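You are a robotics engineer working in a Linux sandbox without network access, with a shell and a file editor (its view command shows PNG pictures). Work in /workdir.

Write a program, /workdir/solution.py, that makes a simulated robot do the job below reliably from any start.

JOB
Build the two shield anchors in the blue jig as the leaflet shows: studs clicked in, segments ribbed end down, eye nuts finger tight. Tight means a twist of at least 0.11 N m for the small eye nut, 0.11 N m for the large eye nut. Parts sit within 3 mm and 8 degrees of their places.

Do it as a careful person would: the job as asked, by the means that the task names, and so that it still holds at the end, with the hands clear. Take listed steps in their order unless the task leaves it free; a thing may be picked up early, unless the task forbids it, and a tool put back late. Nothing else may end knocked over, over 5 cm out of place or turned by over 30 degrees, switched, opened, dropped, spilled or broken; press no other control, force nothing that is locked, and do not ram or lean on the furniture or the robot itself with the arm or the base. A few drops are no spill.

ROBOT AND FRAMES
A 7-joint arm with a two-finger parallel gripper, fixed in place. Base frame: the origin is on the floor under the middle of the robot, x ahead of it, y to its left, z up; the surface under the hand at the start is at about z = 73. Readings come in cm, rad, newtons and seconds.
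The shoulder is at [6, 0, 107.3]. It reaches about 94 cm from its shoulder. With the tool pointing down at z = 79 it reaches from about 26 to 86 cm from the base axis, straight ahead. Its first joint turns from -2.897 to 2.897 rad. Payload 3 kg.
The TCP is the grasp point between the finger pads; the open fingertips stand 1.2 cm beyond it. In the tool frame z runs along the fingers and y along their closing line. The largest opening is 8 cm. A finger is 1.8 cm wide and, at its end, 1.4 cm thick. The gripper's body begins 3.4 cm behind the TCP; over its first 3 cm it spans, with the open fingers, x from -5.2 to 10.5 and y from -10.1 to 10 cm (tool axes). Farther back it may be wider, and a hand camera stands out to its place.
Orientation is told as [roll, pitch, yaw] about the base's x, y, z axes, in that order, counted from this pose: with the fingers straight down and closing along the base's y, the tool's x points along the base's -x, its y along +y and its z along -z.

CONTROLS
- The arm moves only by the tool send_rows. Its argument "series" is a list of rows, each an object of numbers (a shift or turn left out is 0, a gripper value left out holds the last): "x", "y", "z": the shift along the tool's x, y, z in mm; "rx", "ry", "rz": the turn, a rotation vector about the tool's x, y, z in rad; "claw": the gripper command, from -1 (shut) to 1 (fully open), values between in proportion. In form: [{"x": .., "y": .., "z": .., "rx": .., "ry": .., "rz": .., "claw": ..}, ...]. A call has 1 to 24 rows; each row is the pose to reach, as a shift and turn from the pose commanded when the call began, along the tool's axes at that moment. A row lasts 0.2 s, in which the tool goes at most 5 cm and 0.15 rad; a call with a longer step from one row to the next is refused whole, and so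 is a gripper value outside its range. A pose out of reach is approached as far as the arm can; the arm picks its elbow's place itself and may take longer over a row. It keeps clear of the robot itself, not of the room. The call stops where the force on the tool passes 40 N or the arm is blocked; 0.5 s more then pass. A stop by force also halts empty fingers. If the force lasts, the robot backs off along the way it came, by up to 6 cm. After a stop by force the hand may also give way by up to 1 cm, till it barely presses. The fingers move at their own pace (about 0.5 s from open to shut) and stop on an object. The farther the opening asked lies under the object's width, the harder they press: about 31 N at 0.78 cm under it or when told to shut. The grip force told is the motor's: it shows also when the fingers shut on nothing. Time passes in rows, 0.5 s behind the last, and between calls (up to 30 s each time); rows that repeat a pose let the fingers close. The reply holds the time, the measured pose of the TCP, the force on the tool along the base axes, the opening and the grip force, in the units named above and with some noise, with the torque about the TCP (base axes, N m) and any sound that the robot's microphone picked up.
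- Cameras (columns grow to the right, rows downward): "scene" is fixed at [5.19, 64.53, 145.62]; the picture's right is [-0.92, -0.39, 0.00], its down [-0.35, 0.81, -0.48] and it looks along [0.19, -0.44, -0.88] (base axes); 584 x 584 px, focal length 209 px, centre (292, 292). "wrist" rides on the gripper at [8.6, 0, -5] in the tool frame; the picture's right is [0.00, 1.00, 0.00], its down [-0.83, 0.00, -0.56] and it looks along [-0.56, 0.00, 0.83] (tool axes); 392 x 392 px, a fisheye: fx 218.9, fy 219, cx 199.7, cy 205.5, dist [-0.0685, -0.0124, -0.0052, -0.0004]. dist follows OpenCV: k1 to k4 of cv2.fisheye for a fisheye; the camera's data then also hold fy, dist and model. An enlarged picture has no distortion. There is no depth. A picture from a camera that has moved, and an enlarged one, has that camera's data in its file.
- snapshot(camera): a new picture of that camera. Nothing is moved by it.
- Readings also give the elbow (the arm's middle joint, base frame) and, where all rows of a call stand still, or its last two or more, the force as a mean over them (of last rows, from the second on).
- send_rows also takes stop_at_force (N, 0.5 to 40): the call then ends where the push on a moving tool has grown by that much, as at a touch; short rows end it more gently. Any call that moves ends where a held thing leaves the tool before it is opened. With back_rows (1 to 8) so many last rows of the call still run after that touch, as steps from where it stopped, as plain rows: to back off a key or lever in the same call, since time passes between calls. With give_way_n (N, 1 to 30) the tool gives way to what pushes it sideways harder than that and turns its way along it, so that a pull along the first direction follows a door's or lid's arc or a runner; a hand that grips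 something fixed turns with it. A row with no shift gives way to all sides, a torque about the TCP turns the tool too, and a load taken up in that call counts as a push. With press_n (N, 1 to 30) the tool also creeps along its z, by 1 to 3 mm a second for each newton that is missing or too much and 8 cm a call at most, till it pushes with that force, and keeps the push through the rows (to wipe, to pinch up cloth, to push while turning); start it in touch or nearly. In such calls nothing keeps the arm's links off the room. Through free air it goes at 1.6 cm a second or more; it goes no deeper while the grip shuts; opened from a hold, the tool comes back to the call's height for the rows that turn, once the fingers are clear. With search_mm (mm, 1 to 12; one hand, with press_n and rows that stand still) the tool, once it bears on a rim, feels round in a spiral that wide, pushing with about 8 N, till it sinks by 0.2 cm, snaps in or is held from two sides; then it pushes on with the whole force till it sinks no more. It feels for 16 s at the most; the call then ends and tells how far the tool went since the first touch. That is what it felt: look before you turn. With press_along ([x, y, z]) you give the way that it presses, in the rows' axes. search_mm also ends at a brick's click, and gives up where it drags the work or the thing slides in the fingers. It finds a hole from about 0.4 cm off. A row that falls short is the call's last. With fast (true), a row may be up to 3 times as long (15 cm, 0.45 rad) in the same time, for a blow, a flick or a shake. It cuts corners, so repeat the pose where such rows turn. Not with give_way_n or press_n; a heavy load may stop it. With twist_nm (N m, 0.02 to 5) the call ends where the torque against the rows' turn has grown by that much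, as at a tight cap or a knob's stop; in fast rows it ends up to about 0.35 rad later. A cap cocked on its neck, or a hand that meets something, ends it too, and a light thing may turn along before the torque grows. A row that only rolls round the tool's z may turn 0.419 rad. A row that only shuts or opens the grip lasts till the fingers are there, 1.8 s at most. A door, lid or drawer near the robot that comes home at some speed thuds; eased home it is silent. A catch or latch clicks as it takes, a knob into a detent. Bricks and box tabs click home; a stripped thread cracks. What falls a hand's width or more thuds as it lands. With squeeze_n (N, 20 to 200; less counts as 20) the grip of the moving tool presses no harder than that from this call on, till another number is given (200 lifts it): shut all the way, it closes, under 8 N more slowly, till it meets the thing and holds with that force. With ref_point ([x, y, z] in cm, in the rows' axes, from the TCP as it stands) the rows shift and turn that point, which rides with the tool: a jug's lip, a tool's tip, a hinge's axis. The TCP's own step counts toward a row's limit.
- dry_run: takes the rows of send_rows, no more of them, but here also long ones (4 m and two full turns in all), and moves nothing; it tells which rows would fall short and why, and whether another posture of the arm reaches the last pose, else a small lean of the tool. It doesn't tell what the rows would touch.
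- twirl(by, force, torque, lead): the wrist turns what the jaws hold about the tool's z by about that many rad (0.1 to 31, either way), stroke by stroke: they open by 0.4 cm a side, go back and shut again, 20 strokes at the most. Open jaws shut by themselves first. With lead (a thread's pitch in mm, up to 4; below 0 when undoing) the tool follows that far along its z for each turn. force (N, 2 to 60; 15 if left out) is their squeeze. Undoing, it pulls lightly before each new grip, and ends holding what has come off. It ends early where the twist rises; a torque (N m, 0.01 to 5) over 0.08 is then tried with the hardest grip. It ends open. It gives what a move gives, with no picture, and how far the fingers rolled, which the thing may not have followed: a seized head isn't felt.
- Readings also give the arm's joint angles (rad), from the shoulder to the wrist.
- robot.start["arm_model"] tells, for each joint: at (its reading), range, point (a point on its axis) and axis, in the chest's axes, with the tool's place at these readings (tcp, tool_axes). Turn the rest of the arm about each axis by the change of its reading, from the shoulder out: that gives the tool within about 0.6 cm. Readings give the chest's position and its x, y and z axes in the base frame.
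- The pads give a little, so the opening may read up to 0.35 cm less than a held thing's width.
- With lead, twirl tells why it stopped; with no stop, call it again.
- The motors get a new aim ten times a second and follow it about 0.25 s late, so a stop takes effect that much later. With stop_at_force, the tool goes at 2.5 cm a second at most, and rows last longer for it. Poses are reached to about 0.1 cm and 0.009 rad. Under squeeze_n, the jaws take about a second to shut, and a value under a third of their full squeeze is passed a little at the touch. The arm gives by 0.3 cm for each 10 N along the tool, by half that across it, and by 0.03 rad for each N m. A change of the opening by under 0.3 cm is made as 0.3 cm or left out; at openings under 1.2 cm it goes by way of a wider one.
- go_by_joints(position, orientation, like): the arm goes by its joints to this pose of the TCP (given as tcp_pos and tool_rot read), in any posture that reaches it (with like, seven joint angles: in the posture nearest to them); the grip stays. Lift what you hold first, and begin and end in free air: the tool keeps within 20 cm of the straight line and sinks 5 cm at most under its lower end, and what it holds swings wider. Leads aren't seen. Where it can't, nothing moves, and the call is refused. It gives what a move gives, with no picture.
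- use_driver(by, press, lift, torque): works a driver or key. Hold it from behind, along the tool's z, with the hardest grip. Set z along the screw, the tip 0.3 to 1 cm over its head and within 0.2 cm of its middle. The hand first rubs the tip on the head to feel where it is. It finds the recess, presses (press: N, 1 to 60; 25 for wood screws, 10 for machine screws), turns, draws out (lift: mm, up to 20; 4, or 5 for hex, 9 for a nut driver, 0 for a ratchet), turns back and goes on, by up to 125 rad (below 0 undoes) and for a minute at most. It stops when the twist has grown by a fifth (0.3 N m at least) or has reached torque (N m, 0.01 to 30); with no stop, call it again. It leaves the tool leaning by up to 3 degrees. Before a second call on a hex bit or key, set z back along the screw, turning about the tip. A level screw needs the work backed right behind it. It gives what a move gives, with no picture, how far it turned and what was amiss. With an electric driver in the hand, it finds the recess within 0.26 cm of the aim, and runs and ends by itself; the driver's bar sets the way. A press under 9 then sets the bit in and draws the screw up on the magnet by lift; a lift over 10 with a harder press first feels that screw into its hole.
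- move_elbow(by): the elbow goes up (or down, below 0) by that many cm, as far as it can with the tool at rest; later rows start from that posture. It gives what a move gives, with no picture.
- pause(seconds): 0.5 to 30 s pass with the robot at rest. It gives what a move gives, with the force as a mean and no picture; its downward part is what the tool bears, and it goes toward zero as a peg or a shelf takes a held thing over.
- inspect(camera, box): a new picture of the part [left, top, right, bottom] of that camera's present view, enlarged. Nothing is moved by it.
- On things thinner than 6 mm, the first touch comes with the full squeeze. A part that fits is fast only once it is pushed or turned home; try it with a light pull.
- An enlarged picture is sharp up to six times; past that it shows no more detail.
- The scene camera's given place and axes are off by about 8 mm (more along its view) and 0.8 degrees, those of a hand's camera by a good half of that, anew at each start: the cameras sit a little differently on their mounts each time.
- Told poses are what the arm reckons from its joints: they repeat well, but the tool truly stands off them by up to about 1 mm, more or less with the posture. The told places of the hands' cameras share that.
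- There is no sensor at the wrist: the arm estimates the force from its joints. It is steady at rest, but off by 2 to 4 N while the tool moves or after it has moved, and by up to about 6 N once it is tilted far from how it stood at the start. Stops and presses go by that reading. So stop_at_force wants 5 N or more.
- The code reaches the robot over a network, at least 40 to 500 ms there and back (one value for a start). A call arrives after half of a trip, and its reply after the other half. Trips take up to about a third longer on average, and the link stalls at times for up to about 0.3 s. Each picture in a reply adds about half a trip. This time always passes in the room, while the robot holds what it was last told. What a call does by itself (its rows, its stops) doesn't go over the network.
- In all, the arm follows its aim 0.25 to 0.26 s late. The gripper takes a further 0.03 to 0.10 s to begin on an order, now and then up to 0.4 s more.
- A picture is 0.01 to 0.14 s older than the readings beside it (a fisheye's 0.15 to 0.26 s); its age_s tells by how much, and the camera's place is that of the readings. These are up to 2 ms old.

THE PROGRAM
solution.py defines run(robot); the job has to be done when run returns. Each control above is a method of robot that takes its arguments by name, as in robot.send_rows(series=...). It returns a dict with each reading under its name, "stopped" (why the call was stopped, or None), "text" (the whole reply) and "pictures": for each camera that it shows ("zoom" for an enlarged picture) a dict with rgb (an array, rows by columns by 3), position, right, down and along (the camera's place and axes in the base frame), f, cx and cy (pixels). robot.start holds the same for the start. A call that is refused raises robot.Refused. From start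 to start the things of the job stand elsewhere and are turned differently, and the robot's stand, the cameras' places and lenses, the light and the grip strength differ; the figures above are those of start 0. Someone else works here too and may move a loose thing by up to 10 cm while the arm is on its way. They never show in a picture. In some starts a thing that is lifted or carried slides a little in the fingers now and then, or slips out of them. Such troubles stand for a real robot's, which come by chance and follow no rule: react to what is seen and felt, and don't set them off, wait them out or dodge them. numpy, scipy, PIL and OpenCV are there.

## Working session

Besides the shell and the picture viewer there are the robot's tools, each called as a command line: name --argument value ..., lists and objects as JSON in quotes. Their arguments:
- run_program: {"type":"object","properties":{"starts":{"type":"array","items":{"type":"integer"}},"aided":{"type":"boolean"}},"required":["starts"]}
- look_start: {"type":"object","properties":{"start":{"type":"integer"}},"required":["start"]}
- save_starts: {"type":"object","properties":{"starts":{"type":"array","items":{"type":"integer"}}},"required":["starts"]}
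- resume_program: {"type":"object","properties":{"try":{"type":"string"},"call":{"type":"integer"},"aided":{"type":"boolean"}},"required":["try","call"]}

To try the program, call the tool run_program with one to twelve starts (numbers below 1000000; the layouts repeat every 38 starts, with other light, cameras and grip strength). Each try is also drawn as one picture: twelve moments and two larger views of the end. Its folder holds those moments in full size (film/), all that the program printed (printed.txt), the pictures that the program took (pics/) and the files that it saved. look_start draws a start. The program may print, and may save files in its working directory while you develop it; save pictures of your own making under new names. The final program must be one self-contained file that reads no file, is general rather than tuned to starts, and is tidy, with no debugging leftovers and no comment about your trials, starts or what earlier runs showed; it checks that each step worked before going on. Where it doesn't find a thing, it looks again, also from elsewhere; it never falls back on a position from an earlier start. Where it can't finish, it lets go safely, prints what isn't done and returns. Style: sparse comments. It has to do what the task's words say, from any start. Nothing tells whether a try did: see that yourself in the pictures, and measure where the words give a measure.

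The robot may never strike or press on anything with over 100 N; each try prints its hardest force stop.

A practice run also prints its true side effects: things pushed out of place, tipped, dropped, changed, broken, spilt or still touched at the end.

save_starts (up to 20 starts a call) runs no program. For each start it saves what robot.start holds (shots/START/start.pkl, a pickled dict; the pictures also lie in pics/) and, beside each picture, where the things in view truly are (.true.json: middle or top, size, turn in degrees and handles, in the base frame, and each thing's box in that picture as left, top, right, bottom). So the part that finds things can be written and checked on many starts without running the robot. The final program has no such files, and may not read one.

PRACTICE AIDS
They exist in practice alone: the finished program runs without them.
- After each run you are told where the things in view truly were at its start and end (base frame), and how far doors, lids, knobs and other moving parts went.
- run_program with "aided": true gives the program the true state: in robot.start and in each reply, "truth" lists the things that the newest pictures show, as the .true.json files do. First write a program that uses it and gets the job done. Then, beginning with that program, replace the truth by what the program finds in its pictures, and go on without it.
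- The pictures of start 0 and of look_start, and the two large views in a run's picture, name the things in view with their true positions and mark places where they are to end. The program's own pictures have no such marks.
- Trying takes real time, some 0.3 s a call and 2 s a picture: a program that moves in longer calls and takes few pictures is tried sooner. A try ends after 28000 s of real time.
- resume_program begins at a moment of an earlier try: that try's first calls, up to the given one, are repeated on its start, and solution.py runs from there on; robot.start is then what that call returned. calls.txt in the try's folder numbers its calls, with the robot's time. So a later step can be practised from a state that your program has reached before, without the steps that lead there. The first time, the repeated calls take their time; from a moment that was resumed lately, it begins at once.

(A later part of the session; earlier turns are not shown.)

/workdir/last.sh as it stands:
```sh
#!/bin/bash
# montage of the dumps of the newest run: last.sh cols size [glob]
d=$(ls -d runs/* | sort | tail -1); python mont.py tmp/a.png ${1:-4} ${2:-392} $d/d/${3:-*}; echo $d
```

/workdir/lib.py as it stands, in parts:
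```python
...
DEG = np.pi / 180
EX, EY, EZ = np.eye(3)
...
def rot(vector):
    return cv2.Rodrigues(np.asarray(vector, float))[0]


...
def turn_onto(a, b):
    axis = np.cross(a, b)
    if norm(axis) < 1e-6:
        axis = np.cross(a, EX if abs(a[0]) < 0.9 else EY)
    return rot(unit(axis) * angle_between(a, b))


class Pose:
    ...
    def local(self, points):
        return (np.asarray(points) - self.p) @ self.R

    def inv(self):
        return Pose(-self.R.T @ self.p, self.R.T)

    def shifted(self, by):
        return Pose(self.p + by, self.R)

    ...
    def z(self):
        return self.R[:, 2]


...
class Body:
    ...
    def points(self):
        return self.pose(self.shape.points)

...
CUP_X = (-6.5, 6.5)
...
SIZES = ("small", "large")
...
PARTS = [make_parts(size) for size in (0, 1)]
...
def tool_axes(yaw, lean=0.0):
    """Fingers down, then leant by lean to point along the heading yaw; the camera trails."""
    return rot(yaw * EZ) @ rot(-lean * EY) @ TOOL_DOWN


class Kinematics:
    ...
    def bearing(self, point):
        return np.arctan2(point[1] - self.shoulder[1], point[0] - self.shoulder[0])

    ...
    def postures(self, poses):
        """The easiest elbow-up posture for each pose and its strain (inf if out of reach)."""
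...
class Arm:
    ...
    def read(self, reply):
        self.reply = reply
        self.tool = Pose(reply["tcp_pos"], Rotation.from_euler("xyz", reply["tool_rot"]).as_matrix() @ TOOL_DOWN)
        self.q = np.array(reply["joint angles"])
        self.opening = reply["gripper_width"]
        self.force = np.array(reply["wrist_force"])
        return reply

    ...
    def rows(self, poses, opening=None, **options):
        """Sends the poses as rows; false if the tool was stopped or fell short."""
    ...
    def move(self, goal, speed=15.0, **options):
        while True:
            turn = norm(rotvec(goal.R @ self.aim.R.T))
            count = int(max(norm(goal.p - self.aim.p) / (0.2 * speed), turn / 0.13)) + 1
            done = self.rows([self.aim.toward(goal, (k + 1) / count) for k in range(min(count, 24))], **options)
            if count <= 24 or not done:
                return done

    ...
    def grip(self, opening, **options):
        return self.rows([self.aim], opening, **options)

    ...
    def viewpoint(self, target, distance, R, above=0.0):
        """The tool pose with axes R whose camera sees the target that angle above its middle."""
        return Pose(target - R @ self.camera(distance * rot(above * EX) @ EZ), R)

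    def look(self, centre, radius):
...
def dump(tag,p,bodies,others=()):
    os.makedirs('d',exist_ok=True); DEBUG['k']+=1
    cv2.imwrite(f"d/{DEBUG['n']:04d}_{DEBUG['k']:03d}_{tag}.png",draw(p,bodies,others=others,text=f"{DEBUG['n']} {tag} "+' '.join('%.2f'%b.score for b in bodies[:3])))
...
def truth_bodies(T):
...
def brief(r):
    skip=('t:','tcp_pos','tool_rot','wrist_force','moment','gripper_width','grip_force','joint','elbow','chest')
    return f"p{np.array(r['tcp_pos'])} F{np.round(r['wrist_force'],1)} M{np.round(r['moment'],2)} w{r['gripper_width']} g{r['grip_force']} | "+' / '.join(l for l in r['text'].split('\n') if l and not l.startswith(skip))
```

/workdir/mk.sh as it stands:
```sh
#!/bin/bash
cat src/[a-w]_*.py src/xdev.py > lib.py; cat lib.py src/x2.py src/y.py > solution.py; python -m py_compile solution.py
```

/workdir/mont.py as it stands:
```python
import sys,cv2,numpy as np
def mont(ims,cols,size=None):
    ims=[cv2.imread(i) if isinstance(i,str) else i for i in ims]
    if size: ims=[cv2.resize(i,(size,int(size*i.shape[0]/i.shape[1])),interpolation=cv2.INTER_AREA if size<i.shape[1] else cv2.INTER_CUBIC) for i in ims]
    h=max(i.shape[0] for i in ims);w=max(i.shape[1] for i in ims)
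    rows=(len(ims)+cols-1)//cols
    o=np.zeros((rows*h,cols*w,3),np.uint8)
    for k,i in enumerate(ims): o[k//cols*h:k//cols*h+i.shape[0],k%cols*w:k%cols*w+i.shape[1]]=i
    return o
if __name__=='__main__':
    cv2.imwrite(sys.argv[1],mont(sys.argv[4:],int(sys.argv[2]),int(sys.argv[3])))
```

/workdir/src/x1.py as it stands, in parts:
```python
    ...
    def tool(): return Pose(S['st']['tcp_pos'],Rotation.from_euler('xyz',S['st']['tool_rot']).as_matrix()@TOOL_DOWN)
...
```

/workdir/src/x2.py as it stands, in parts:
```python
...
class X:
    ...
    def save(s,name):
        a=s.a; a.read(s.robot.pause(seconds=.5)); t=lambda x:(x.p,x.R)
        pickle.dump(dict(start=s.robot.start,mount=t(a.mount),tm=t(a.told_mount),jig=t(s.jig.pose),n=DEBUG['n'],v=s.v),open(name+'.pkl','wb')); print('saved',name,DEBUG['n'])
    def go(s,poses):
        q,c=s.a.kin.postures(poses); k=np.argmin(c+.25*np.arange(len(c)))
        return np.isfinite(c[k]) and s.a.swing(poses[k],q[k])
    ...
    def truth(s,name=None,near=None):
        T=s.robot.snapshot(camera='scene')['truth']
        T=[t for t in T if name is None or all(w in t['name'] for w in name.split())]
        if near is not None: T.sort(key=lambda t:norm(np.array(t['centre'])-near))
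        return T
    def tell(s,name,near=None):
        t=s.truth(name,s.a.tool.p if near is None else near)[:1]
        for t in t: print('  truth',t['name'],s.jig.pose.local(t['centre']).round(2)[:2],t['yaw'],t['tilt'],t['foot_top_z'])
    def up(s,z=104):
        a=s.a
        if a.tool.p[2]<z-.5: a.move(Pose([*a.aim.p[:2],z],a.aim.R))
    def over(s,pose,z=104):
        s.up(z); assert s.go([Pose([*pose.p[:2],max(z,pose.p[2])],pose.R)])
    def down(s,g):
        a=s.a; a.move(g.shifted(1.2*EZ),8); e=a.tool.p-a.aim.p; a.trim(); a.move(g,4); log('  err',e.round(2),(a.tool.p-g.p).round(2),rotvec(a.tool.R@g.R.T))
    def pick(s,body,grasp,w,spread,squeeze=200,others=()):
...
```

resume_program --try "010_start1" --call 78 --aided true

```text
start 1: the program ran to its end; ended at 275 s after 153 calls; force stops 0; side effects: none; picture: runs/012_start1/film.png
truly, at the start (base frame, cm): small shield segment middle [33.7, 67.1, 77.6], turned -42.0 degrees; small shield segment middle [37.4, 63.8, 77.6], turned -42.0 degrees; small shield segment middle [41.1, 60.4, 77.6], turned -42.0 degrees; small spring band middle [21.5, 42.5, 73.5], turned 40.0 degrees; small shield ferrule middle [36.8, 43.8, 74.5], turned 50.0 degrees; small shield washer middle [39.8, 50.7, 74.8], turned -42.0 degrees; large shield segment middle [62.4, 37.2, 77.3], turned -64.0 degrees; large shield segment middle [66.8, 12.7, 78.2], turned -23.0 degrees; large shield segment middle [72.2, 13.4, 78.2], turned -29.0 degrees; large spring band middle [46.3, 14.7, 73.5], turned -170.0 degrees; large shield ferrule middle [48.3, 22.7, 73.6], turned 40.0 degrees; large shield washer middle [73.1, 3.6, 74.8], turned -29.0 degrees; small cone stud middle [45.5, 56.4, 79.3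], turned -42.0 degrees; small eye nut middle [42.9, 29.1, 74.2], turned 138.0 degrees; large cone stud middle [77.4, 10.4, 80.1], turned -29.0 degrees; large eye nut middle [66.5, -6.5, 75.0], turned 29.0 degrees
truly, at the end (base frame, cm): small shield segment middle [44.2, 38.5, 79.7], turned 74.0 degrees; small shield segment middle [45.6, 37.0, 79.7], turned -165.0 degrees; small shield segment middle [46.1, 39.1, 79.7], turned -45.0 degrees; small spring band middle [21.5, 42.5, 73.5], turned 40.0 degrees; small shield ferrule middle [36.8, 43.8, 74.5], turned 50.0 degrees; small shield washer middle [39.8, 50.7, 74.8], turned -42.0 degrees; large shield segment middle [53.1, 29.3, 80.3], turned 77.0 degrees; large shield segment middle [54.9, 27.6, 80.3], turned -165.0 degrees; large shield segment middle [55.3, 29.9, 80.3], turned -44.0 degrees; large spring band middle [46.3, 14.7, 73.5], turned -170.0 degrees; large shield ferrule middle [48.3, 22.7, 73.6], turned 40.0 degrees; large shield washer middle [73.1, 3.6, 74.8], turned -29.0 degrees; small cone stud middle [45.2, 38.2, 79.8], turned -54.0 degrees; small eye nut middle [42.9, 29.1, 74.2], turned 138.0 degrees; large cone stud middle [54.4, 29.0, 80.6], turned -6.0 degrees; large eye nut middle [66.5, -6.5, 75.0], turned 29.0 degrees
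pick small segment [41.079 60.381 77.586] 0.61
p[46.04 39.01 83.23] F[1.8 0.9 0.9] M[-0.18  0.05 -0.14] w2.21 g17.9 | stopped in row 11:  75.95888424230962
  truth small shield segment [-6.53  1.13] -45.0 1 [76.0, 83.4]
  truth small shield segment [-6.46  1.06] -45.0 0 [76.0, 83.4]
pick small segment [37.328 63.719 77.575] 0.71
p[45.55 37.1  84.59] F[ 0.6 -0.9  1.4] M[-0.02  0.06  0.07] w2.21 g18.1 | stopped in row 6 77.30704397359109
  truth small shield segment [-5.54 -0.43] -165.0 0 [77.3, 84.8]
  truth small shield segment [-5.47 -0.64] -165.0 3 [76.0, 83.4]
pick small segment [33.648 67.034 77.519] 0.61
p[44.18 38.55 84.65] F[-1.1 -0.3 -0.4] M[-0.01 -0.19 -0.04] w2.21 g17.9 | stopped in row 6 77.44603843023492
  truth small shield segment [-7.45 -0.5 ] 75.0 0 [77.5, 84.9]
  truth small shield segment [-7.45 -0.5 ] 74.0 0 [76.0, 83.4]
pick large segment [72.138 13.281 78.274] 0.67
p[55.44 30.03 84.59] F[ 0.7 -0.9  4.2] M[ 0.05  0.07 -0.07] w2.75 g18.7 | stopped in row 1 76.0588964915059
  truth large shield segment [6.48 1.39] -45.0 2 [76.0, 84.6]
  truth large shield segment [6.55 1.46] -46.0 3 [76.0, 84.6]
pick large segment [66.694 12.558 78.21 ] 0.64
p[54.79 27.81 85.83] F[ 0.7 -0.1  0.8] M[-0.18  0.03  0.11] w2.75 g19.0 | stopped in row 7 77.30447295102417
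  truth large shield segment [ 7.68 -0.66] -165.0 1 [77.3, 85.9]
  truth large shield segment [ 7.75 -0.73] -165.0 3 [76.0, 84.6]
pick large segment [62.226 37.158 77.303] 0.64
p[53.17 29.37 84.63] F[-0.4  0.3  0.9] M[-0.29 -0.02  0.05] w2.75 g18.1 | stopped in row 1 76.1181341017498
  truth large shield segment [ 5.42 -0.66] 77.0 0 [76.0, 84.6]
  truth large shield segment [ 5.35 -0.73] 77.0 1 [76.0, 84.6]
saved segs 231
```

```bash
cd /workdir && ./last.sh 6 260 '*_a[bf]*'
```

```text
runs/012_start1
```

View /workdir/tmp/a.png

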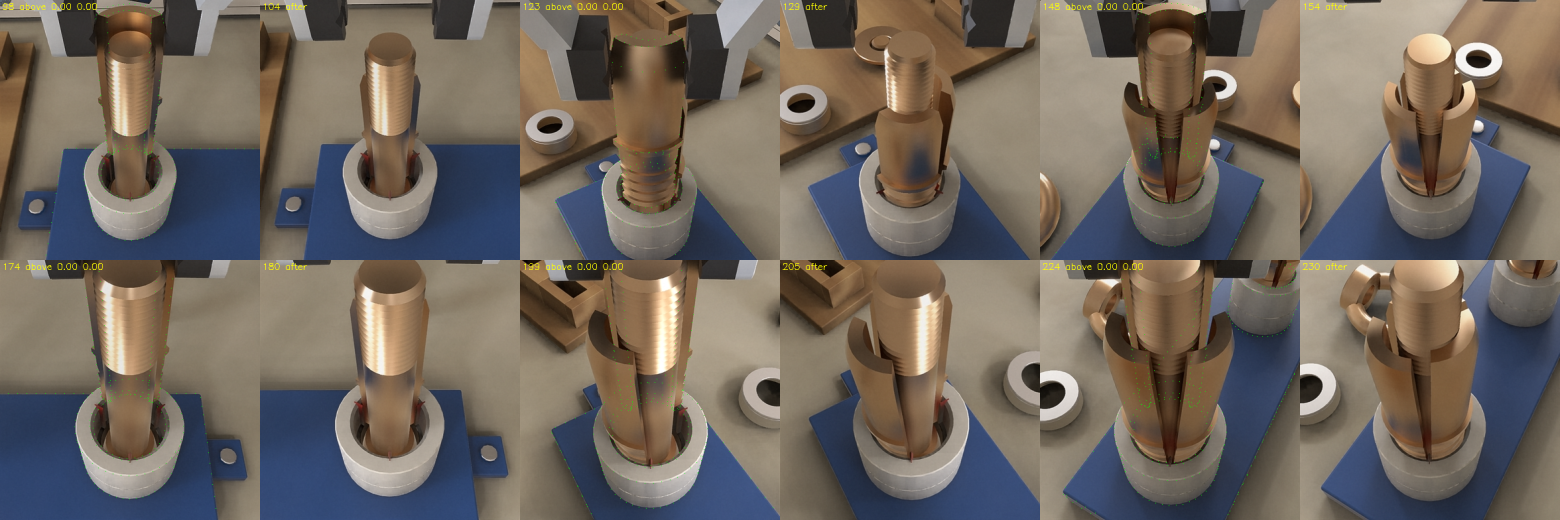

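```bash
cd /workdir && cat > src/y.py <<'EOF'
def run(robot):
    x=X(robot,'../012_start1/segs.pkl'); a=x.a; J=x.jig.pose
    def st(): print([(t['yaw'],t['tilt']) for t in x.truth('segment')])
    st()
    for size in (1,0):
        top=J([CUP_X[size],0,3+PARTS[size]['segment'].height]); b=a.kin.bearing(top)
        x.up(); x.go([a.viewpoint(top,20,tool_axes(b,-34*DEG))]); dump('top',a.look(top,2.8),[])
        x.go([a.viewpoint(top,20,tool_axes(b,30*DEG))]); dump('side',a.look(top-3*EZ,6),[])
        x.up()
        for ang in (90,30,-30):
            R=J.R@tool_axes((ang+30)*DEG); g=Pose(top+.1*EZ,R)
            if ang==90: x.over(g)
            a.move(g.shifted(2*EZ),opening=6); a.move(g); a.grip(0,squeeze_n=20); print(a.opening,end=' '); st(); a.grip(6); a.read(x.robot.pause(seconds=2)); st()
        x.up(); x.go([a.viewpoint(top,20,tool_axes(b,-34*DEG))]); dump('top',a.look(top,2.8),[])
    a.read(x.robot.pause(seconds=10)); st()
    x.save('sq')
EOF
./mk.sh
```

```text
(no output)
```

resume_program --try "012_start1" --call 231 --aided true

```text
start 1: the program ran to its end; ended at 399 s after 66 calls; force stops 0; side effects: none; picture: runs/013_start1/film.png
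truly, at the start (base frame, cm): small shield segment middle [33.7, 67.1, 77.6], turned -42.0 degrees; small shield segment middle [37.4, 63.8, 77.6], turned -42.0 degrees; small shield segment middle [41.1, 60.4, 77.6], turned -42.0 degrees; small spring band middle [21.5, 42.5, 73.5], turned 40.0 degrees; small shield ferrule middle [36.8, 43.8, 74.5], turned 50.0 degrees; small shield washer middle [39.8, 50.7, 74.8], turned -42.0 degrees; large shield segment middle [62.4, 37.2, 77.3], turned -64.0 degrees; large shield segment middle [66.8, 12.7, 78.2], turned -23.0 degrees; large shield segment middle [72.2, 13.4, 78.2], turned -29.0 degrees; large spring band middle [46.3, 14.7, 73.5], turned -170.0 degrees; large shield ferrule middle [48.3, 22.7, 73.6], turned 40.0 degrees; large shield washer middle [73.1, 3.6, 74.8], turned -29.0 degrees; small cone stud middle [45.5, 56.4, 79.3], turned -42.0 degrees; small eye nut middle [42.9, 29.1, 74.2], turned 138.0 degrees; large cone stud middle [77.4, 10.4, 80.1], turned -29.0 degrees; large eye nut middle [66.5, -6.5, 75.0], turned 29.0 degrees
truly, at the end (base frame, cm): small shield segment middle [44.1, 38.5, 79.7], turned 77.0 degrees; small shield segment middle [45.5, 37.2, 79.7], turned -166.0 degrees; small shield segment middle [46.1, 39.0, 79.7], turned -44.0 degrees; small spring band middle [21.5, 42.5, 73.5], turned 40.0 degrees; small shield ferrule middle [36.8, 43.8, 74.5], turned 50.0 degrees; small shield washer middle [39.8, 50.7, 74.8], turned -42.0 degrees; large shield segment middle [53.0, 29.4, 80.3], turned 75.0 degrees; large shield segment middle [54.8, 27.6, 80.3], turned -165.0 degrees; large shield segment middle [55.5, 30.1, 80.3], turned -45.0 degrees; large spring band middle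 [46.3, 14.7, 73.5], turned -170.0 degrees; large shield ferrule middle [48.3, 22.7, 73.6], turned 40.0 degrees; large shield washer middle [73.1, 3.6, 74.8], turned -29.0 degrees; small cone stud middle [45.2, 38.2, 79.8], turned -54.0 degrees; small eye nut middle [42.9, 29.1, 74.2], turned 138.0 degrees; large cone stud middle [54.4, 29.0, 80.6], turned -6.0 degrees; large eye nut middle [66.5, -6.5, 75.0], turned 29.0 degrees
[(74.0, 0), (-165.0, 3), (-45.0, 3), (76.0, 1), (-165.0, 0), (-45.0, 0)]
3.2 [(74.0, 0), (-165.0, 3), (-45.0, 3), (75.0, 0), (-162.0, 0), (-47.0, 1)]
[(74.0, 0), (-165.0, 3), (-45.0, 3), (75.0, 0), (-163.0, 0), (-46.0, 3)]
3.2 [(74.0, 0), (-165.0, 3), (-45.0, 3), (72.0, 0), (-165.0, 0), (-44.0, 2)]
[(74.0, 0), (-165.0, 3), (-45.0, 3), (73.0, 1), (-166.0, 3), (-45.0, 4)]
3.13 [(74.0, 0), (-165.0, 3), (-45.0, 3), (76.0, 2), (-165.0, 2), (-45.0, 0)]
[(74.0, 0), (-165.0, 3), (-45.0, 3), (75.0, 3), (-165.0, 3), (-45.0, 4)]
2.52 [(75.0, 0), (-165.0, 2), (-45.0, 3), (75.0, 3), (-165.0, 3), (-45.0, 4)]
[(75.0, 0), (-165.0, 3), (-45.0, 3), (75.0, 3), (-165.0, 3), (-45.0, 4)]
2.58 [(72.0, 0), (-165.0, 0), (-45.0, 3), (75.0, 3), (-165.0, 3), (-45.0, 4)]
[(72.0, 0), (-165.0, 3), (-45.0, 3), (75.0, 3), (-165.0, 3), (-45.0, 4)]
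2.55 [(77.0, 1), (-166.0, 2), (-44.0, 0), (75.0, 3), (-165.0, 3), (-45.0, 4)]
[(77.0, 2), (-166.0, 0), (-44.0, 3), (75.0, 3), (-165.0, 3), (-45.0, 4)]
[(77.0, 2), (-166.0, 0), (-44.0, 3), (75.0, 3), (-165.0, 3), (-45.0, 4)]
saved sq 297
```

```bash
cd /workdir && tail -2 runs/012_start1/calls.txt; python mont.py tmp/a.png 4 392 runs/013_start1/d/* runs/012_start1/d/0117* runs/012_start1/d/0123*
```

```text
230 273.8 s inspect
231 275.1 s pause
```

View /workdir/tmp/a.png

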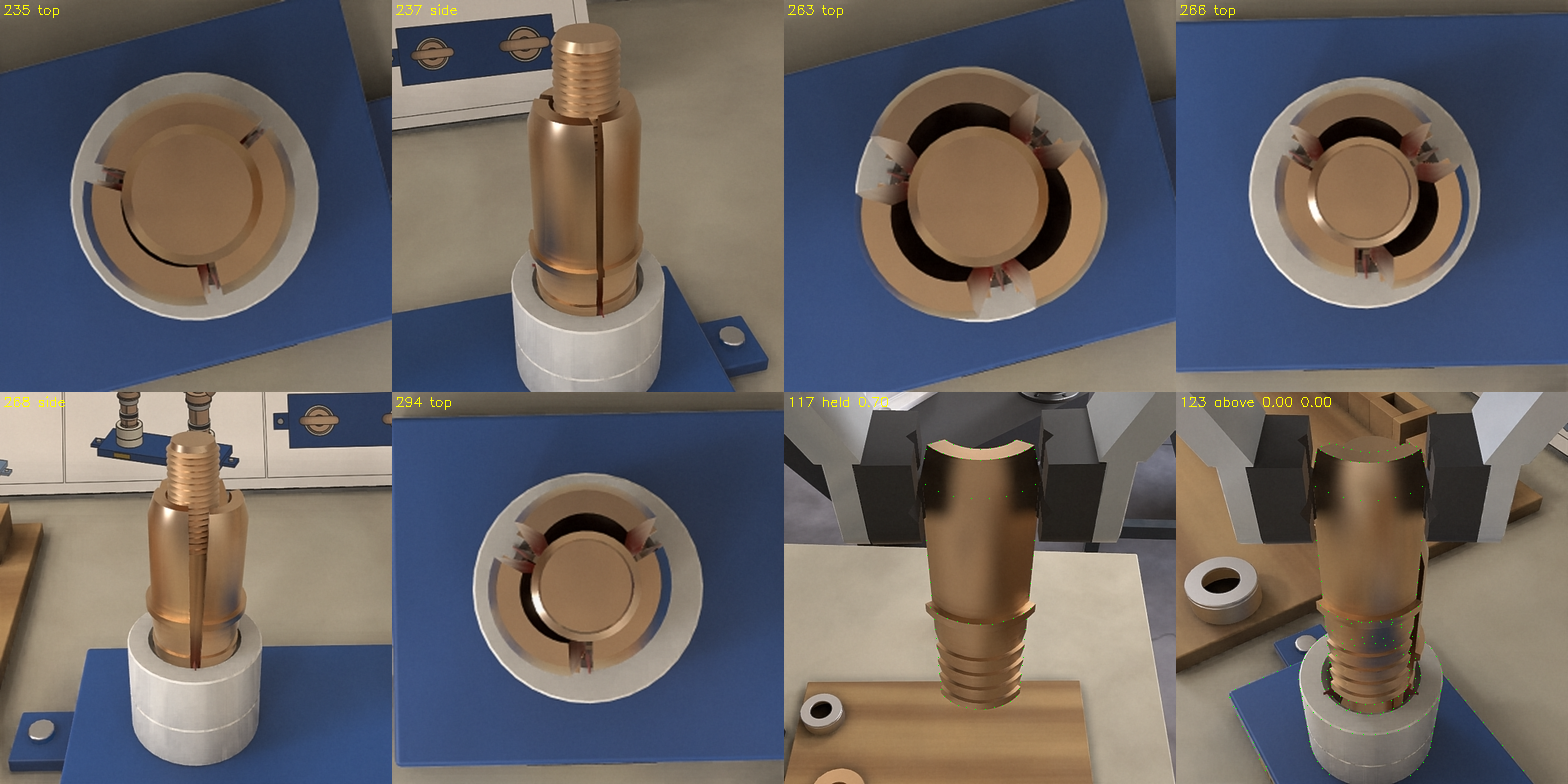

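```bash
cd /workdir && cat > src/y.py <<'EOF'
def run(robot):
    x=X(robot,'../013_start1/sq.pkl'); a=x.a; J=x.jig.pose
    def st(): print([(t['yaw'],t['tilt']) for t in x.truth('segment')])
    for kind in ('band',):
      for size in (1,0):
        b=truth_bodies(x.truth(SIZES[size]+' '+kind))[0]; S=b.shape
        held=x.pick(b,lambda b:Pose(b.pose([0,0,1.4]),tool_axes(a.kin.bearing(b.middle))),2*S.rim+1,[.2,.2,.05,.01,.01,.001],squeeze=200)
        print(a.opening)
        seat=J([CUP_X[size],0,3+PARTS[size]['segment'].height]); R=tool_axes(a.kin.bearing(seat)); R=turn_onto(R@held.z,EZ)@R
        g=Pose(seat+.3*EZ-R@held.p,R); x.over(g); x.down(g); x.save(kind+str(size))
        def pic(): dump('above',a.look(seat,3.5),[Body(S,a.tool@held)])
        pic()
        a.rows([a.aim]*5,press_n=10,search_mm=5); print(brief(a.reply),J.local((a.tool@held).p)); x.tell(kind); st(); pic()
        a.move(g.shifted(-2.4*EZ),2.5,stop_at_force=10); print(brief(a.reply)[:100],J.local((a.tool@held).p)); x.tell(kind); pic()
        a.grip(6); a.move(a.aim.shifted(4*EZ)); x.tell(kind); st(); pic()
    x.save('bands')
EOF
./mk.sh
```

```text
(no output)
```

resume_program --try "013_start1" --call 297 --aided true

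```text
start 1: the program ran to its end; ended at 477 s after 63 calls; force stops 0; side effects: none; picture: runs/014_start1/film.png
truly, at the start (base frame, cm): small shield segment middle [33.7, 67.1, 77.6], turned -42.0 degrees; small shield segment middle [37.4, 63.8, 77.6], turned -42.0 degrees; small shield segment middle [41.1, 60.4, 77.6], turned -42.0 degrees; small spring band middle [21.5, 42.5, 73.5], turned 40.0 degrees; small shield ferrule middle [36.8, 43.8, 74.5], turned 50.0 degrees; small shield washer middle [39.8, 50.7, 74.8], turned -42.0 degrees; large shield segment middle [62.4, 37.2, 77.3], turned -64.0 degrees; large shield segment middle [66.8, 12.7, 78.2], turned -23.0 degrees; large shield segment middle [72.2, 13.4, 78.2], turned -29.0 degrees; large spring band middle [46.3, 14.7, 73.5], turned -170.0 degrees; large shield ferrule middle [48.3, 22.7, 73.6], turned 40.0 degrees; large shield washer middle [73.1, 3.6, 74.8], turned -29.0 degrees; small cone stud middle [45.5, 56.4, 79.3], turned -42.0 degrees; small eye nut middle [42.9, 29.1, 74.2], turned 138.0 degrees; large cone stud middle [77.4, 10.4, 80.1], turned -29.0 degrees; large eye nut middle [66.5, -6.5, 75.0], turned 29.0 degrees
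truly, at the end (base frame, cm): small shield segment middle [44.2, 38.5, 79.7], turned 77.0 degrees; small shield segment middle [45.5, 37.2, 79.7], turned -166.0 degrees; small shield segment middle [46.0, 38.9, 79.7], turned -45.0 degrees; small spring band middle [45.2, 38.3, 80.2], turned 12.0 degrees; small shield ferrule middle [36.8, 43.8, 74.5], turned 50.0 degrees; small shield washer middle [39.8, 50.7, 74.8], turned -42.0 degrees; large shield segment middle [53.3, 29.3, 80.3], turned 76.0 degrees; large shield segment middle [54.7, 27.8, 80.3], turned -165.0 degrees; large shield segment middle [55.3, 29.9, 80.3], turned -46.0 degrees; large spring band middle [54.4, 29.0, 80.2], turned -162.0 degrees; large shield ferrule middle [48.3, 22.7, 73.6], turned 40.0 degrees; large shield washer middle [73.1, 3.6, 74.8], turned -29.0 degrees; small cone stud middle [45.2, 38.2, 79.8], turned -54.0 degrees; small eye nut middle [42.9, 29.1, 74.2], turned 138.0 degrees; large cone stud middle [54.4, 29.0, 80.6], turned -6.0 degrees; large eye nut middle [66.5, -6.5, 75.0], turned 29.0 degrees
pick large band [46.272 14.686 73.483] 0.71
3.74
saved band1 315
p[54.41 28.93 83.33] F[ 0.  -1.3  1.7] M[0.12 0.05 0.  ] w3.71 g38.0 | mean force: [0.28, 1.35, 6.74] / the tool went since the first touch: [-0.12, -0.08, -2.64] / stopped in row 5: it sank and bears again, or is held from two sides; the commanded pose is now the measured one [ 6.517 -0.079  9.004]
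  truth large spring band [ 6.48 -0.02] -163.0 9 [81.7, 83.3]
[(-166.0, 0), (-44.0, 3), (75.0, 0), (-165.0, 0), (-46.0, 0)]
p[54.38 29.   83.76] F[-0.9 -4.1 -1.8] M[ 0.08  0.03 -0.15] w3.71 g37.6 |  [ 6.465 -0.058  9.434]
  truth large spring band [ 6.48 -0.02] -162.0 9 [82.1, 83.7]
  truth large spring band [ 6.48 -0.02] -162.0 0 [79.7, 80.7]
[(-166.0, 0), (-44.0, 3), (76.0, 0), (-165.0, 0), (-46.0, 0)]
pick small band [21.496 42.378 73.461] 0.72
3.2
saved band0 346
p[45.2  38.13 81.79] F[-1.   1.6  1.7] M[-0.3  -0.03  0.02] w3.2 g37.7 | mean force: [-0.79, -0.49, 6.24] / the tool went since the first touch: [-0.06, -0.13, -2.89] / stopped in row 5: it sank and bears again, or is held from two sides; the commanded pose is now the measured one [-6.481 -0.1    7.407]
  truth small spring band [-6.53 -0.  ] 13.0 10 [80.1, 81.8]
[(77.0, 0), (-166.0, 0), (-45.0, 0), (76.0, 0), (-165.0, 0), (-46.0, 0)]
p[45.19 38.16 82.57] F[-1.  -4.2 -2.7] M[ 0.05 -0.07 -0.25] w3.2 g38.2 |  [-6.504 -0.071  8.187]
  truth small spring band [-6.53 -0.  ] 14.0 10 [80.8, 82.6]
  truth small spring band [-6.6   0.07] 12.0 0 [79.7, 80.7]
[(77.0, 1), (-166.0, 0), (-45.0, 1), (76.0, 0), (-165.0, 0), (-46.0, 0)]
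saved bands 360
```

```bash
cd /workdir && tail -1 runs/013_start1/calls.txt; ./last.sh 7 224
```

```text
297 399.1 s pause
runs/014_start1
```

View /workdir/tmp/a.png

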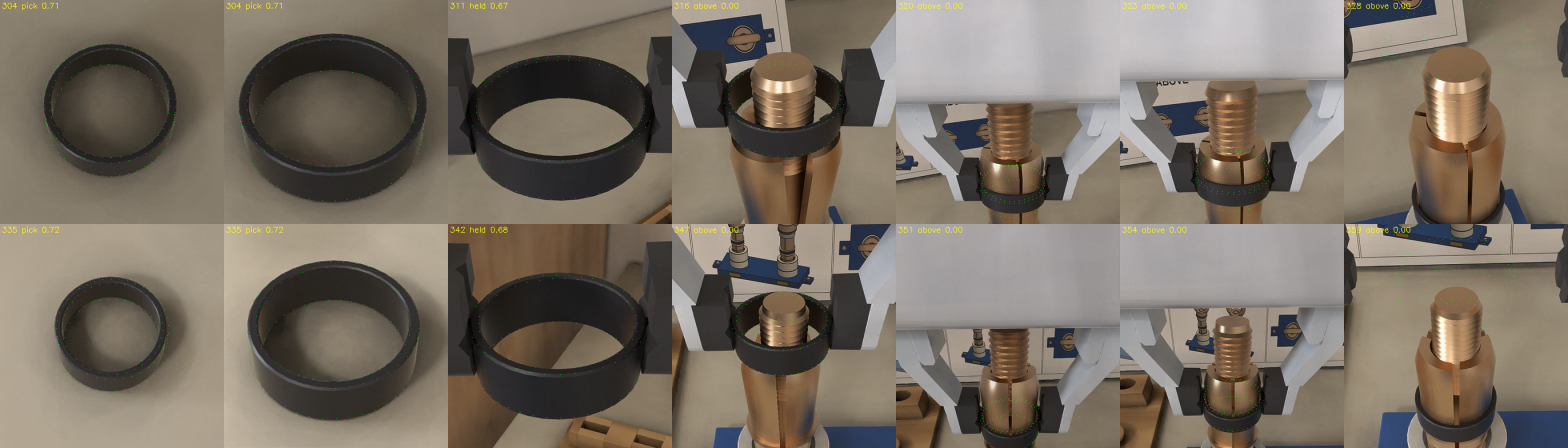

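```bash
cd /workdir && sed -n '315,318p;346,349p' runs/014_start1/calls.txt; cat > src/y.py <<'EOF'
def run(robot):
    x=X(robot,'../014_start1/bands.pkl'); a=x.a; J=x.jig.pose
    for kind in ('ferrule','washer'):
      for size in (1,0):
        b=truth_bodies(x.truth(SIZES[size]+' '+kind))[0]; S=b.shape
        held=x.pick(b,lambda b:Pose(b.pose([0,0,1.4 if kind=='ferrule' else .7]),tool_axes(a.kin.bearing(b.middle))),2*S.rim+1,[.2,.2,.05,.01,.01,.001],squeeze=200)
        print(a.opening)
        seat=J([CUP_X[size],0,1.4+PARTS[size]['stud'].height]); R=tool_axes(a.kin.bearing(seat)); R=turn_onto(R@held.z,EZ)@R
        g=Pose(seat+.3*EZ-R@held.p,R); x.over(g); x.down(g)
        def pic(): dump('above',a.look(seat-EZ,3.5),[Body(S,a.tool@held)])
        a.move(g.shifted(-4*EZ),1.5,stop_at_force=8); print(brief(a.reply)[:100],J.local((a.tool@held).p)); x.tell(kind); pic()
        a.rows([a.aim]*5,press_n=15); print(brief(a.reply),J.local((a.tool@held).p)); x.tell(kind)
        a.grip(6); a.move(a.aim.shifted(4*EZ)); x.tell(kind); dump('after',a.look(seat-EZ,3.5),[])
    x.save('rings')
    for size in (0,):
        b=truth_bodies(x.truth(SIZES[size]+' nut'))[0]; S=b.shape
        print(b.pose.p,b.pose.R,b.points[:,2].min())
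        yaw=np.arctan2(*-b.pose.z[1::-1])
        x.over(Pose(b.middle,tool_axes(yaw))); a.move(Pose(b.middle+6*EZ,a.aim.R)); dump('nut',a.look(b.middle,4.5),[b])
EOF
./mk.sh
```

```text
315 422.7 s pause
316 422.9 s inspect
317 434.3 s send_rows
318 434.4 s snapshot
346 464.0 s pause
347 464.1 s inspect
348 470.8 s send_rows
349 470.9 s snapshot
```

resume_program --try "014_start1" --call 360 --aided true

```text
start 1: the program ran to its end; ended at 616 s after 110 calls; force stops 4, the hardest at 75 N; side effects: none; picture: runs/015_start1/film.png
truly, at the start (base frame, cm): small shield segment middle [33.7, 67.1, 77.6], turned -42.0 degrees; small shield segment middle [37.4, 63.8, 77.6], turned -42.0 degrees; small shield segment middle [41.1, 60.4, 77.6], turned -42.0 degrees; small spring band middle [21.5, 42.5, 73.5], turned 40.0 degrees; small shield ferrule middle [36.8, 43.8, 74.5], turned 50.0 degrees; small shield washer middle [39.8, 50.7, 74.8], turned -42.0 degrees; large shield segment middle [62.4, 37.2, 77.3], turned -64.0 degrees; large shield segment middle [66.8, 12.7, 78.2], turned -23.0 degrees; large shield segment middle [72.2, 13.4, 78.2], turned -29.0 degrees; large spring band middle [46.3, 14.7, 73.5], turned -170.0 degrees; large shield ferrule middle [48.3, 22.7, 73.6], turned 40.0 degrees; large shield washer middle [73.1, 3.6, 74.8], turned -29.0 degrees; small cone stud middle [45.5, 56.4, 79.3], turned -42.0 degrees; small eye nut middle [42.9, 29.1, 74.2], turned 138.0 degrees; large cone stud middle [77.4, 10.4, 80.1], turned -29.0 degrees; large eye nut middle [66.5, -6.5, 75.0], turned 29.0 degrees
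truly, at the end (base frame, cm): small shield segment middle [45.5, 37.2, 79.7], turned -165.0 degrees; small shield segment middle [46.0, 38.9, 79.7], turned -45.0 degrees; small spring band middle [28.4, 40.9, 73.5], turned 73.0 degrees; small shield ferrule middle [36.8, 43.8, 74.5], turned 50.0 degrees; small shield washer middle [45.3, 38.2, 83.6], turned -54.0 degrees; large shield segment middle [53.3, 29.3, 80.3], turned 76.0 degrees; large shield segment middle [54.7, 27.8, 80.3], turned -165.0 degrees; large shield segment middle [55.3, 29.9, 80.3], turned -46.0 degrees; large spring band middle [54.4, 29.0, 80.2], turned -162.0 degrees; large shield ferrule middle [44.4, 19.4, 73.6], turned 40.0 degrees; large shield washer middle [54.5, 29.0, 84.8], turned -1.0 degrees; small cone stud middle [45.2, 38.2, 79.8], turned -54.0 degrees; small eye nut middle [42.9, 29.1, 74.2], turned 138.0 degrees; large cone stud middle [54.4, 29.0, 80.6], turned -6.0 degrees; large eye nut middle [66.5, -6.5, 75.0], turned 29.0 degrees; small shield parts board middle [34.6, 55.4, 74.3], turned -42.0 degrees
pick large ferrule [48.219 22.624 73.535] 0.53
0.0
p[54.51 28.92 87.98] F[ 0.3 -0.2  2.3] M[-0.13  0.11  0.03] w0.0 g28.1 | stopped in row 4: the force [ 6.558 -0.009 13.61 ]
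  truth large shield ferrule [  6.18 -13.88] 40.0 0 [73.0, 74.2]
p[54.51 28.92 87.97] F[-4.  -2.7 14.5] M[-0.17  0.1   0.02] w0.0 g27.9 | mean force: [-3.64, -2.54, 13.47] [ 6.56  -0.004 13.6  ]
  truth large shield ferrule [  6.18 -13.88] 40.0 0 [73.0, 74.2]
  truth large shield ferrule [  6.18 -13.88] 40.0 0 [73.0, 74.2]
pick small ferrule [36.752 43.68  74.468] 0.77
0.0
p[45.87 38.97 86.63] F[-0.4 -0.5  0.9] M[-0.07 -0.03  0.08] w0.0 g28.7 | stops so far: 4, the hardes [-6.427 -0.02   8.502]
  truth small shield ferrule [-16.43  -1.97] 50.0 0 [73.9, 75.1]
p[45.86 39.   86.49] F[-3.9 -3.9 15.5] M[-0.24  0.16  0.08] w0.0 g28.4 | mean force: [-3.59, -3.25, 13.59] / stops so far: 4, the hardest at 75 N [-6.466 -0.005  8.361]
  truth small shield ferrule [-16.43  -1.97] 50.0 0 [73.9, 75.1]
  truth small shield ferrule [-16.43  -1.97] 50.0 0 [73.9, 75.1]
pick large washer [73.102  3.658 74.806] 0.74
4.45
p[54.54 29.08 85.2 ] F[ 0.8 -1.1  1.6] M[-0.05  0.14  0.03] w4.45 g37.9 | stops so far: 4, the harde [ 6.518  0.077 11.565]
  truth large shield washer [6.55 0.05] -1.0 0 [84.6, 84.9]
p[54.55 29.06 85.19] F[-0.7 -2.3 14.6] M[-0.17  0.16  0.  ] w4.45 g38.6 | mean force: [-0.35, -1.99, 12.62] / stops so far: 4, the hardest at 75 N [ 6.541  0.073 11.554]
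  truth large shield washer [6.55 0.05] -1.0 0 [84.6, 84.9]
  truth large shield washer [6.55 0.05] -1.0 0 [84.6, 84.9]
pick small washer [39.783 50.646 74.752] 0.82
3.84
p[45.19 38.16 84.  ] F[ 0.5 -1.6  1.8] M[-0.08  0.05  0.07] w3.84 g38.4 | stops so far: 4, the harde [-6.504  0.048 10.416]
  truth small shield washer [-6.46  0.06] -54.0 1 [83.4, 83.8]
p[45.2  38.17 83.99] F[-1.2 -4.  15.4] M[-0.04  0.02  0.04] w3.84 g38.3 | mean force: [-0.88, -3.69, 13.36] / stops so far: 4, the hardest at 75 N [-6.505  0.066 10.406]
  truth small shield washer [-6.53  0.14] -54.0 1 [83.4, 83.7]
  truth small shield washer [-6.46  0.06] -54.0 1 [83.4, 83.7]
saved rings 465
[41.019 27.011 75.006] [[-0.743  0.184  0.643]
 [ 0.669  0.205  0.714]
 [ 0.     0.961 -0.276]] 72.96626228814613
```

```bash
cd /workdir && ./last.sh 7 224
```

```text
runs/015_start1
```

View /workdir/tmp/a.png

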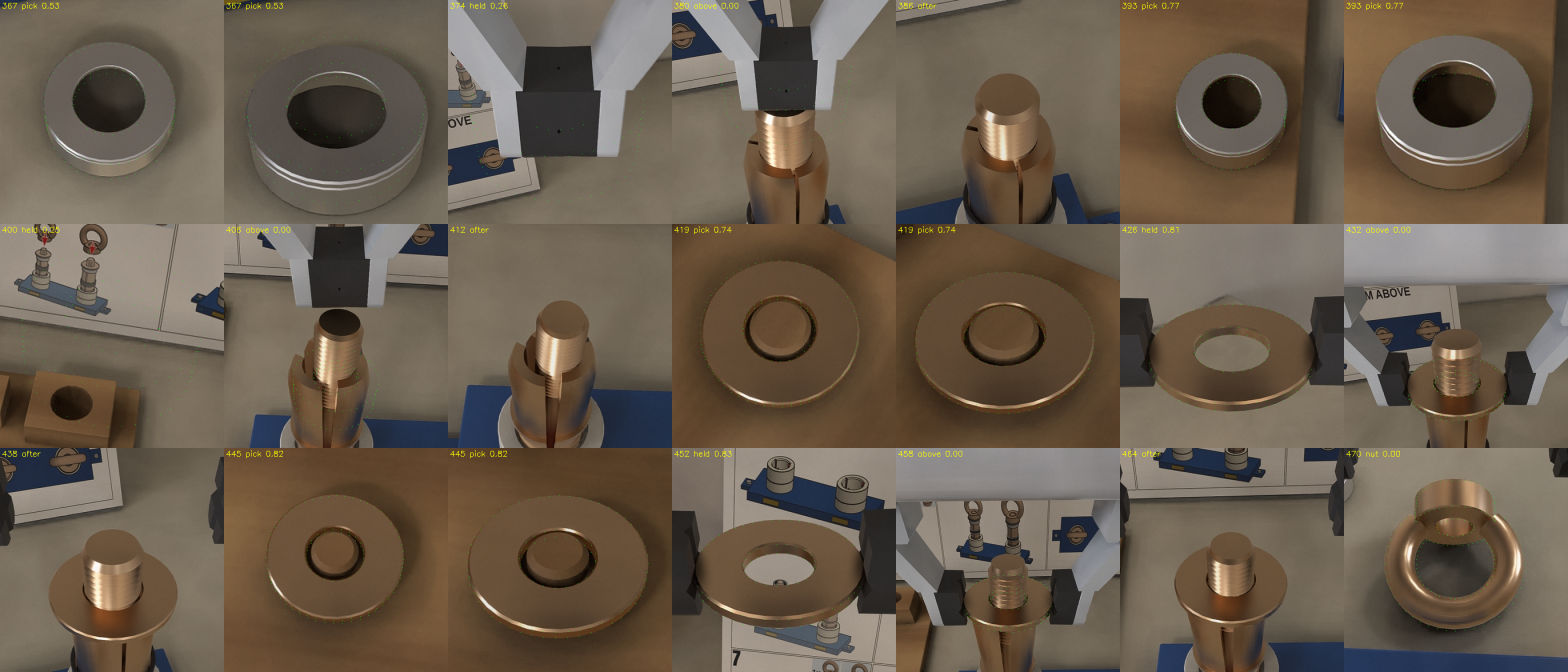

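```bash
cd /workdir && grep -E '^(stopped|heard|backed|the )' runs/015_start1/texts.txt | sort | uniq -c | cut -c1-260; head -3 runs/015_start1/calls.txt; sed -n '338,349p' runs/015_start1/calls.txt; ls runs/015_start1
```

```text
      1 stopped in row 10: the force on the tool changed by as much as was asked; the commanded pose now lies on the row's line, as far along as the tool got
      1 stopped in row 11: the force on the tool changed by as much as was asked; the commanded pose now lies on the row's line, as far along as the tool got
      1 stopped in row 2: the force on the tool passed its limit at 48 N (the readings are from after the stop); the commanded pose is now the measured one
      1 stopped in row 2: the force on the tool passed its limit at 60 N (the readings are from after the stop); the commanded pose is now the measured one
      1 stopped in row 3: the force on the tool passed its limit at 75 N (the readings are from after the stop); the commanded pose is now the measured one
      1 stopped in row 4: the force on the tool changed by as much as was asked; the commanded pose now lies on the row's line, as far along as the tool got
      1 stopped in row 5: the force on the tool passed its limit at 49 N (the readings are from after the stop); the commanded pose is now the measured one
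1 2.5 s go_by_joints
2 2.6 s inspect
3 4.0 s send_rows
338 450.4 s send_rows
339 451.5 s send_rows
340 452.9 s send_rows
341 455.4 s send_rows
342 455.5 s inspect
343 456.9 s go_by_joints
344 459.9 s send_rows
345 461.0 s send_rows
346 462.1 s pause
347 462.3 s inspect
348 475.0 s send_rows
349 475.2 s snapshot
calls.txt
d
film
film.png
log.txt
pics
printed.txt
rings.pkl
solution.py
texts.txt
```

View /workdir/runs/015_start1/film.png

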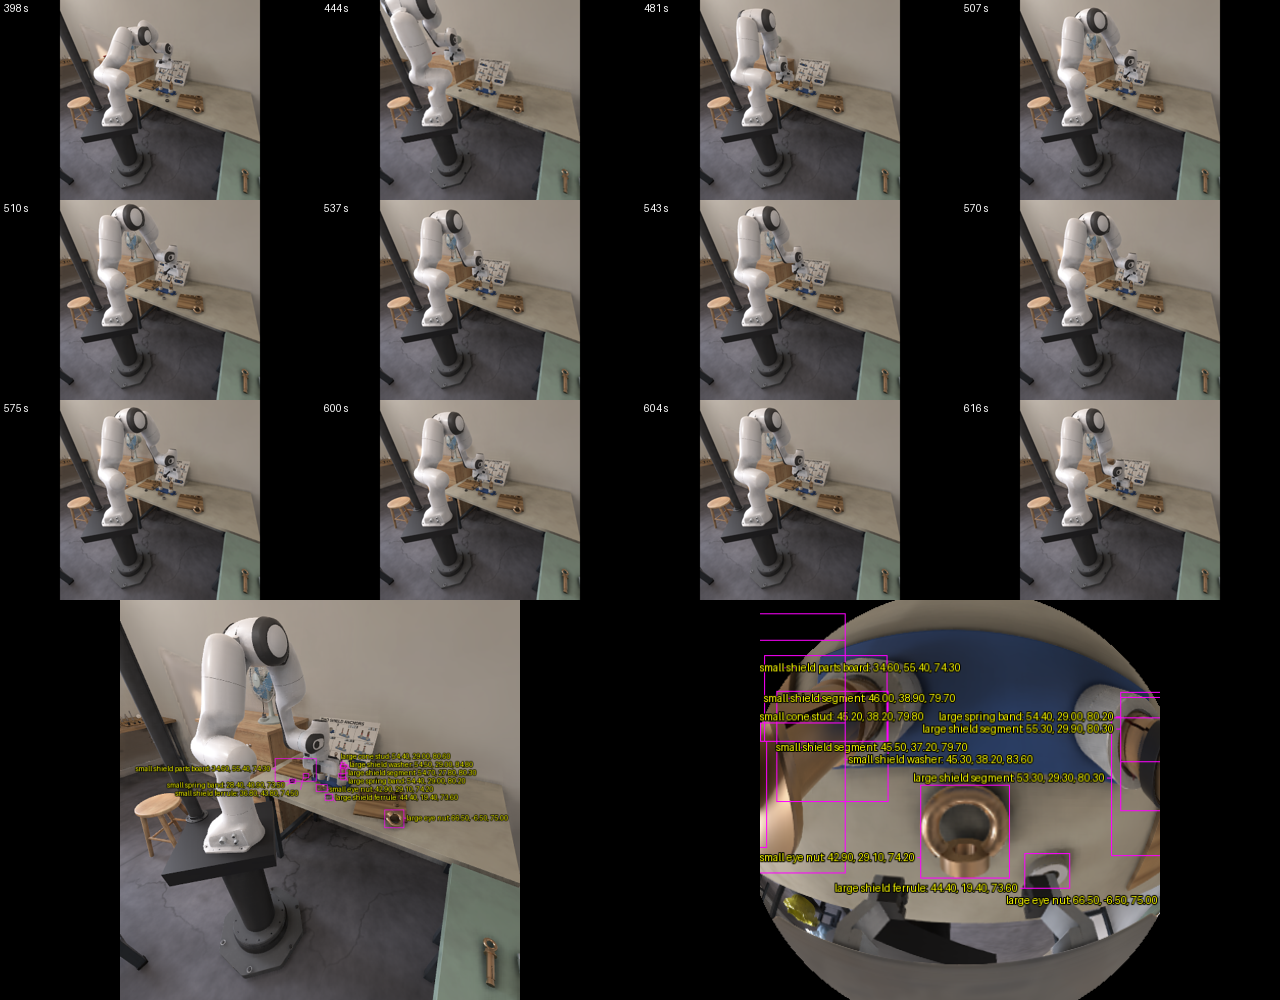

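```bash
cd /workdir
cat > src/y.py <<'EOF'
def run(robot):
    x=X(robot,'../014_start1/bands.pkl'); a=x.a; J=x.jig.pose; size=1
    for kind in ('ferrule','washer'):
        for k in range(2):
            b=truth_bodies(x.truth(SIZES[size]+' '+kind))[0]; S=b.shape
            held=x.pick(b,lambda b:Pose(b.pose([0,0,1.4 if kind=='ferrule' else .7]),tool_axes(a.kin.bearing(b.middle))),2*S.rim+1,[.2,.2,.05,.01,.01,.001],squeeze=200)
            print(a.opening)
            if a.opening>1: break
        seat=J([CUP_X[size],0,1.4+PARTS[size]['stud'].height]); R=tool_axes(a.kin.bearing(seat)); R=turn_onto(R@held.z,EZ)@R
        g=Pose(seat+.3*EZ-R@held.p,R); x.over(g); x.down(g)
        a.move(g.shifted(-4*EZ),1.5,stop_at_force=8); print(J.local((a.tool@held).p)); x.tell(kind)
        a.rows([a.aim]*5,press_n=15); print(J.local((a.tool@held).p)); x.tell(kind)
        a.grip(6); a.move(a.aim.shifted(4*EZ)); x.tell(kind); dump('after',a.look(seat-EZ,3.5),[])
    x.up(); x.save('rings')
    b=truth_bodies(x.truth(SIZES[size]+' nut'))[0]; S=b.shape
    G=Pose([0,0,.8*S.unit],np.array([EZ,-EX,-EY]).T); print(np.linalg.det(G.R))
    def grasp(b):
        g=b.pose@G; return g.shifted(-g.z*.5)
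    held=x.pick(b,grasp,6.5,[.2,.2,.1,.05,.05,.05]); print(a.opening)
    c=[Pose(seat+.3*EZ,rot(y*EZ))@held.inv() for y in np.arange(24)*15*DEG]
    q,s=a.kin.postures(c); print(s.round(1)); g=c[np.argmin(s)]; print(q[np.argmin(s)])
    x.over(g,102); x.down(g); x.v['held']=(held.p,held.R); x.save('nut')
    def pic(): dump('above',a.look(seat+EZ,5),[Body(S,a.tool@held)])
    pic(); a.move(g.shifted(-4*EZ),1.5,stop_at_force=8); print(brief(a.reply),J.local((a.tool@held).p)); x.tell('large nut'); pic()
    a.grip(7); x.tell('large nut'); a.move(a.aim.shifted(-5*a.aim.z),5); x.tell('large nut');pic(); x.up(); x.save('set')
EOF
./mk.sh
```

```text
(no output)
```

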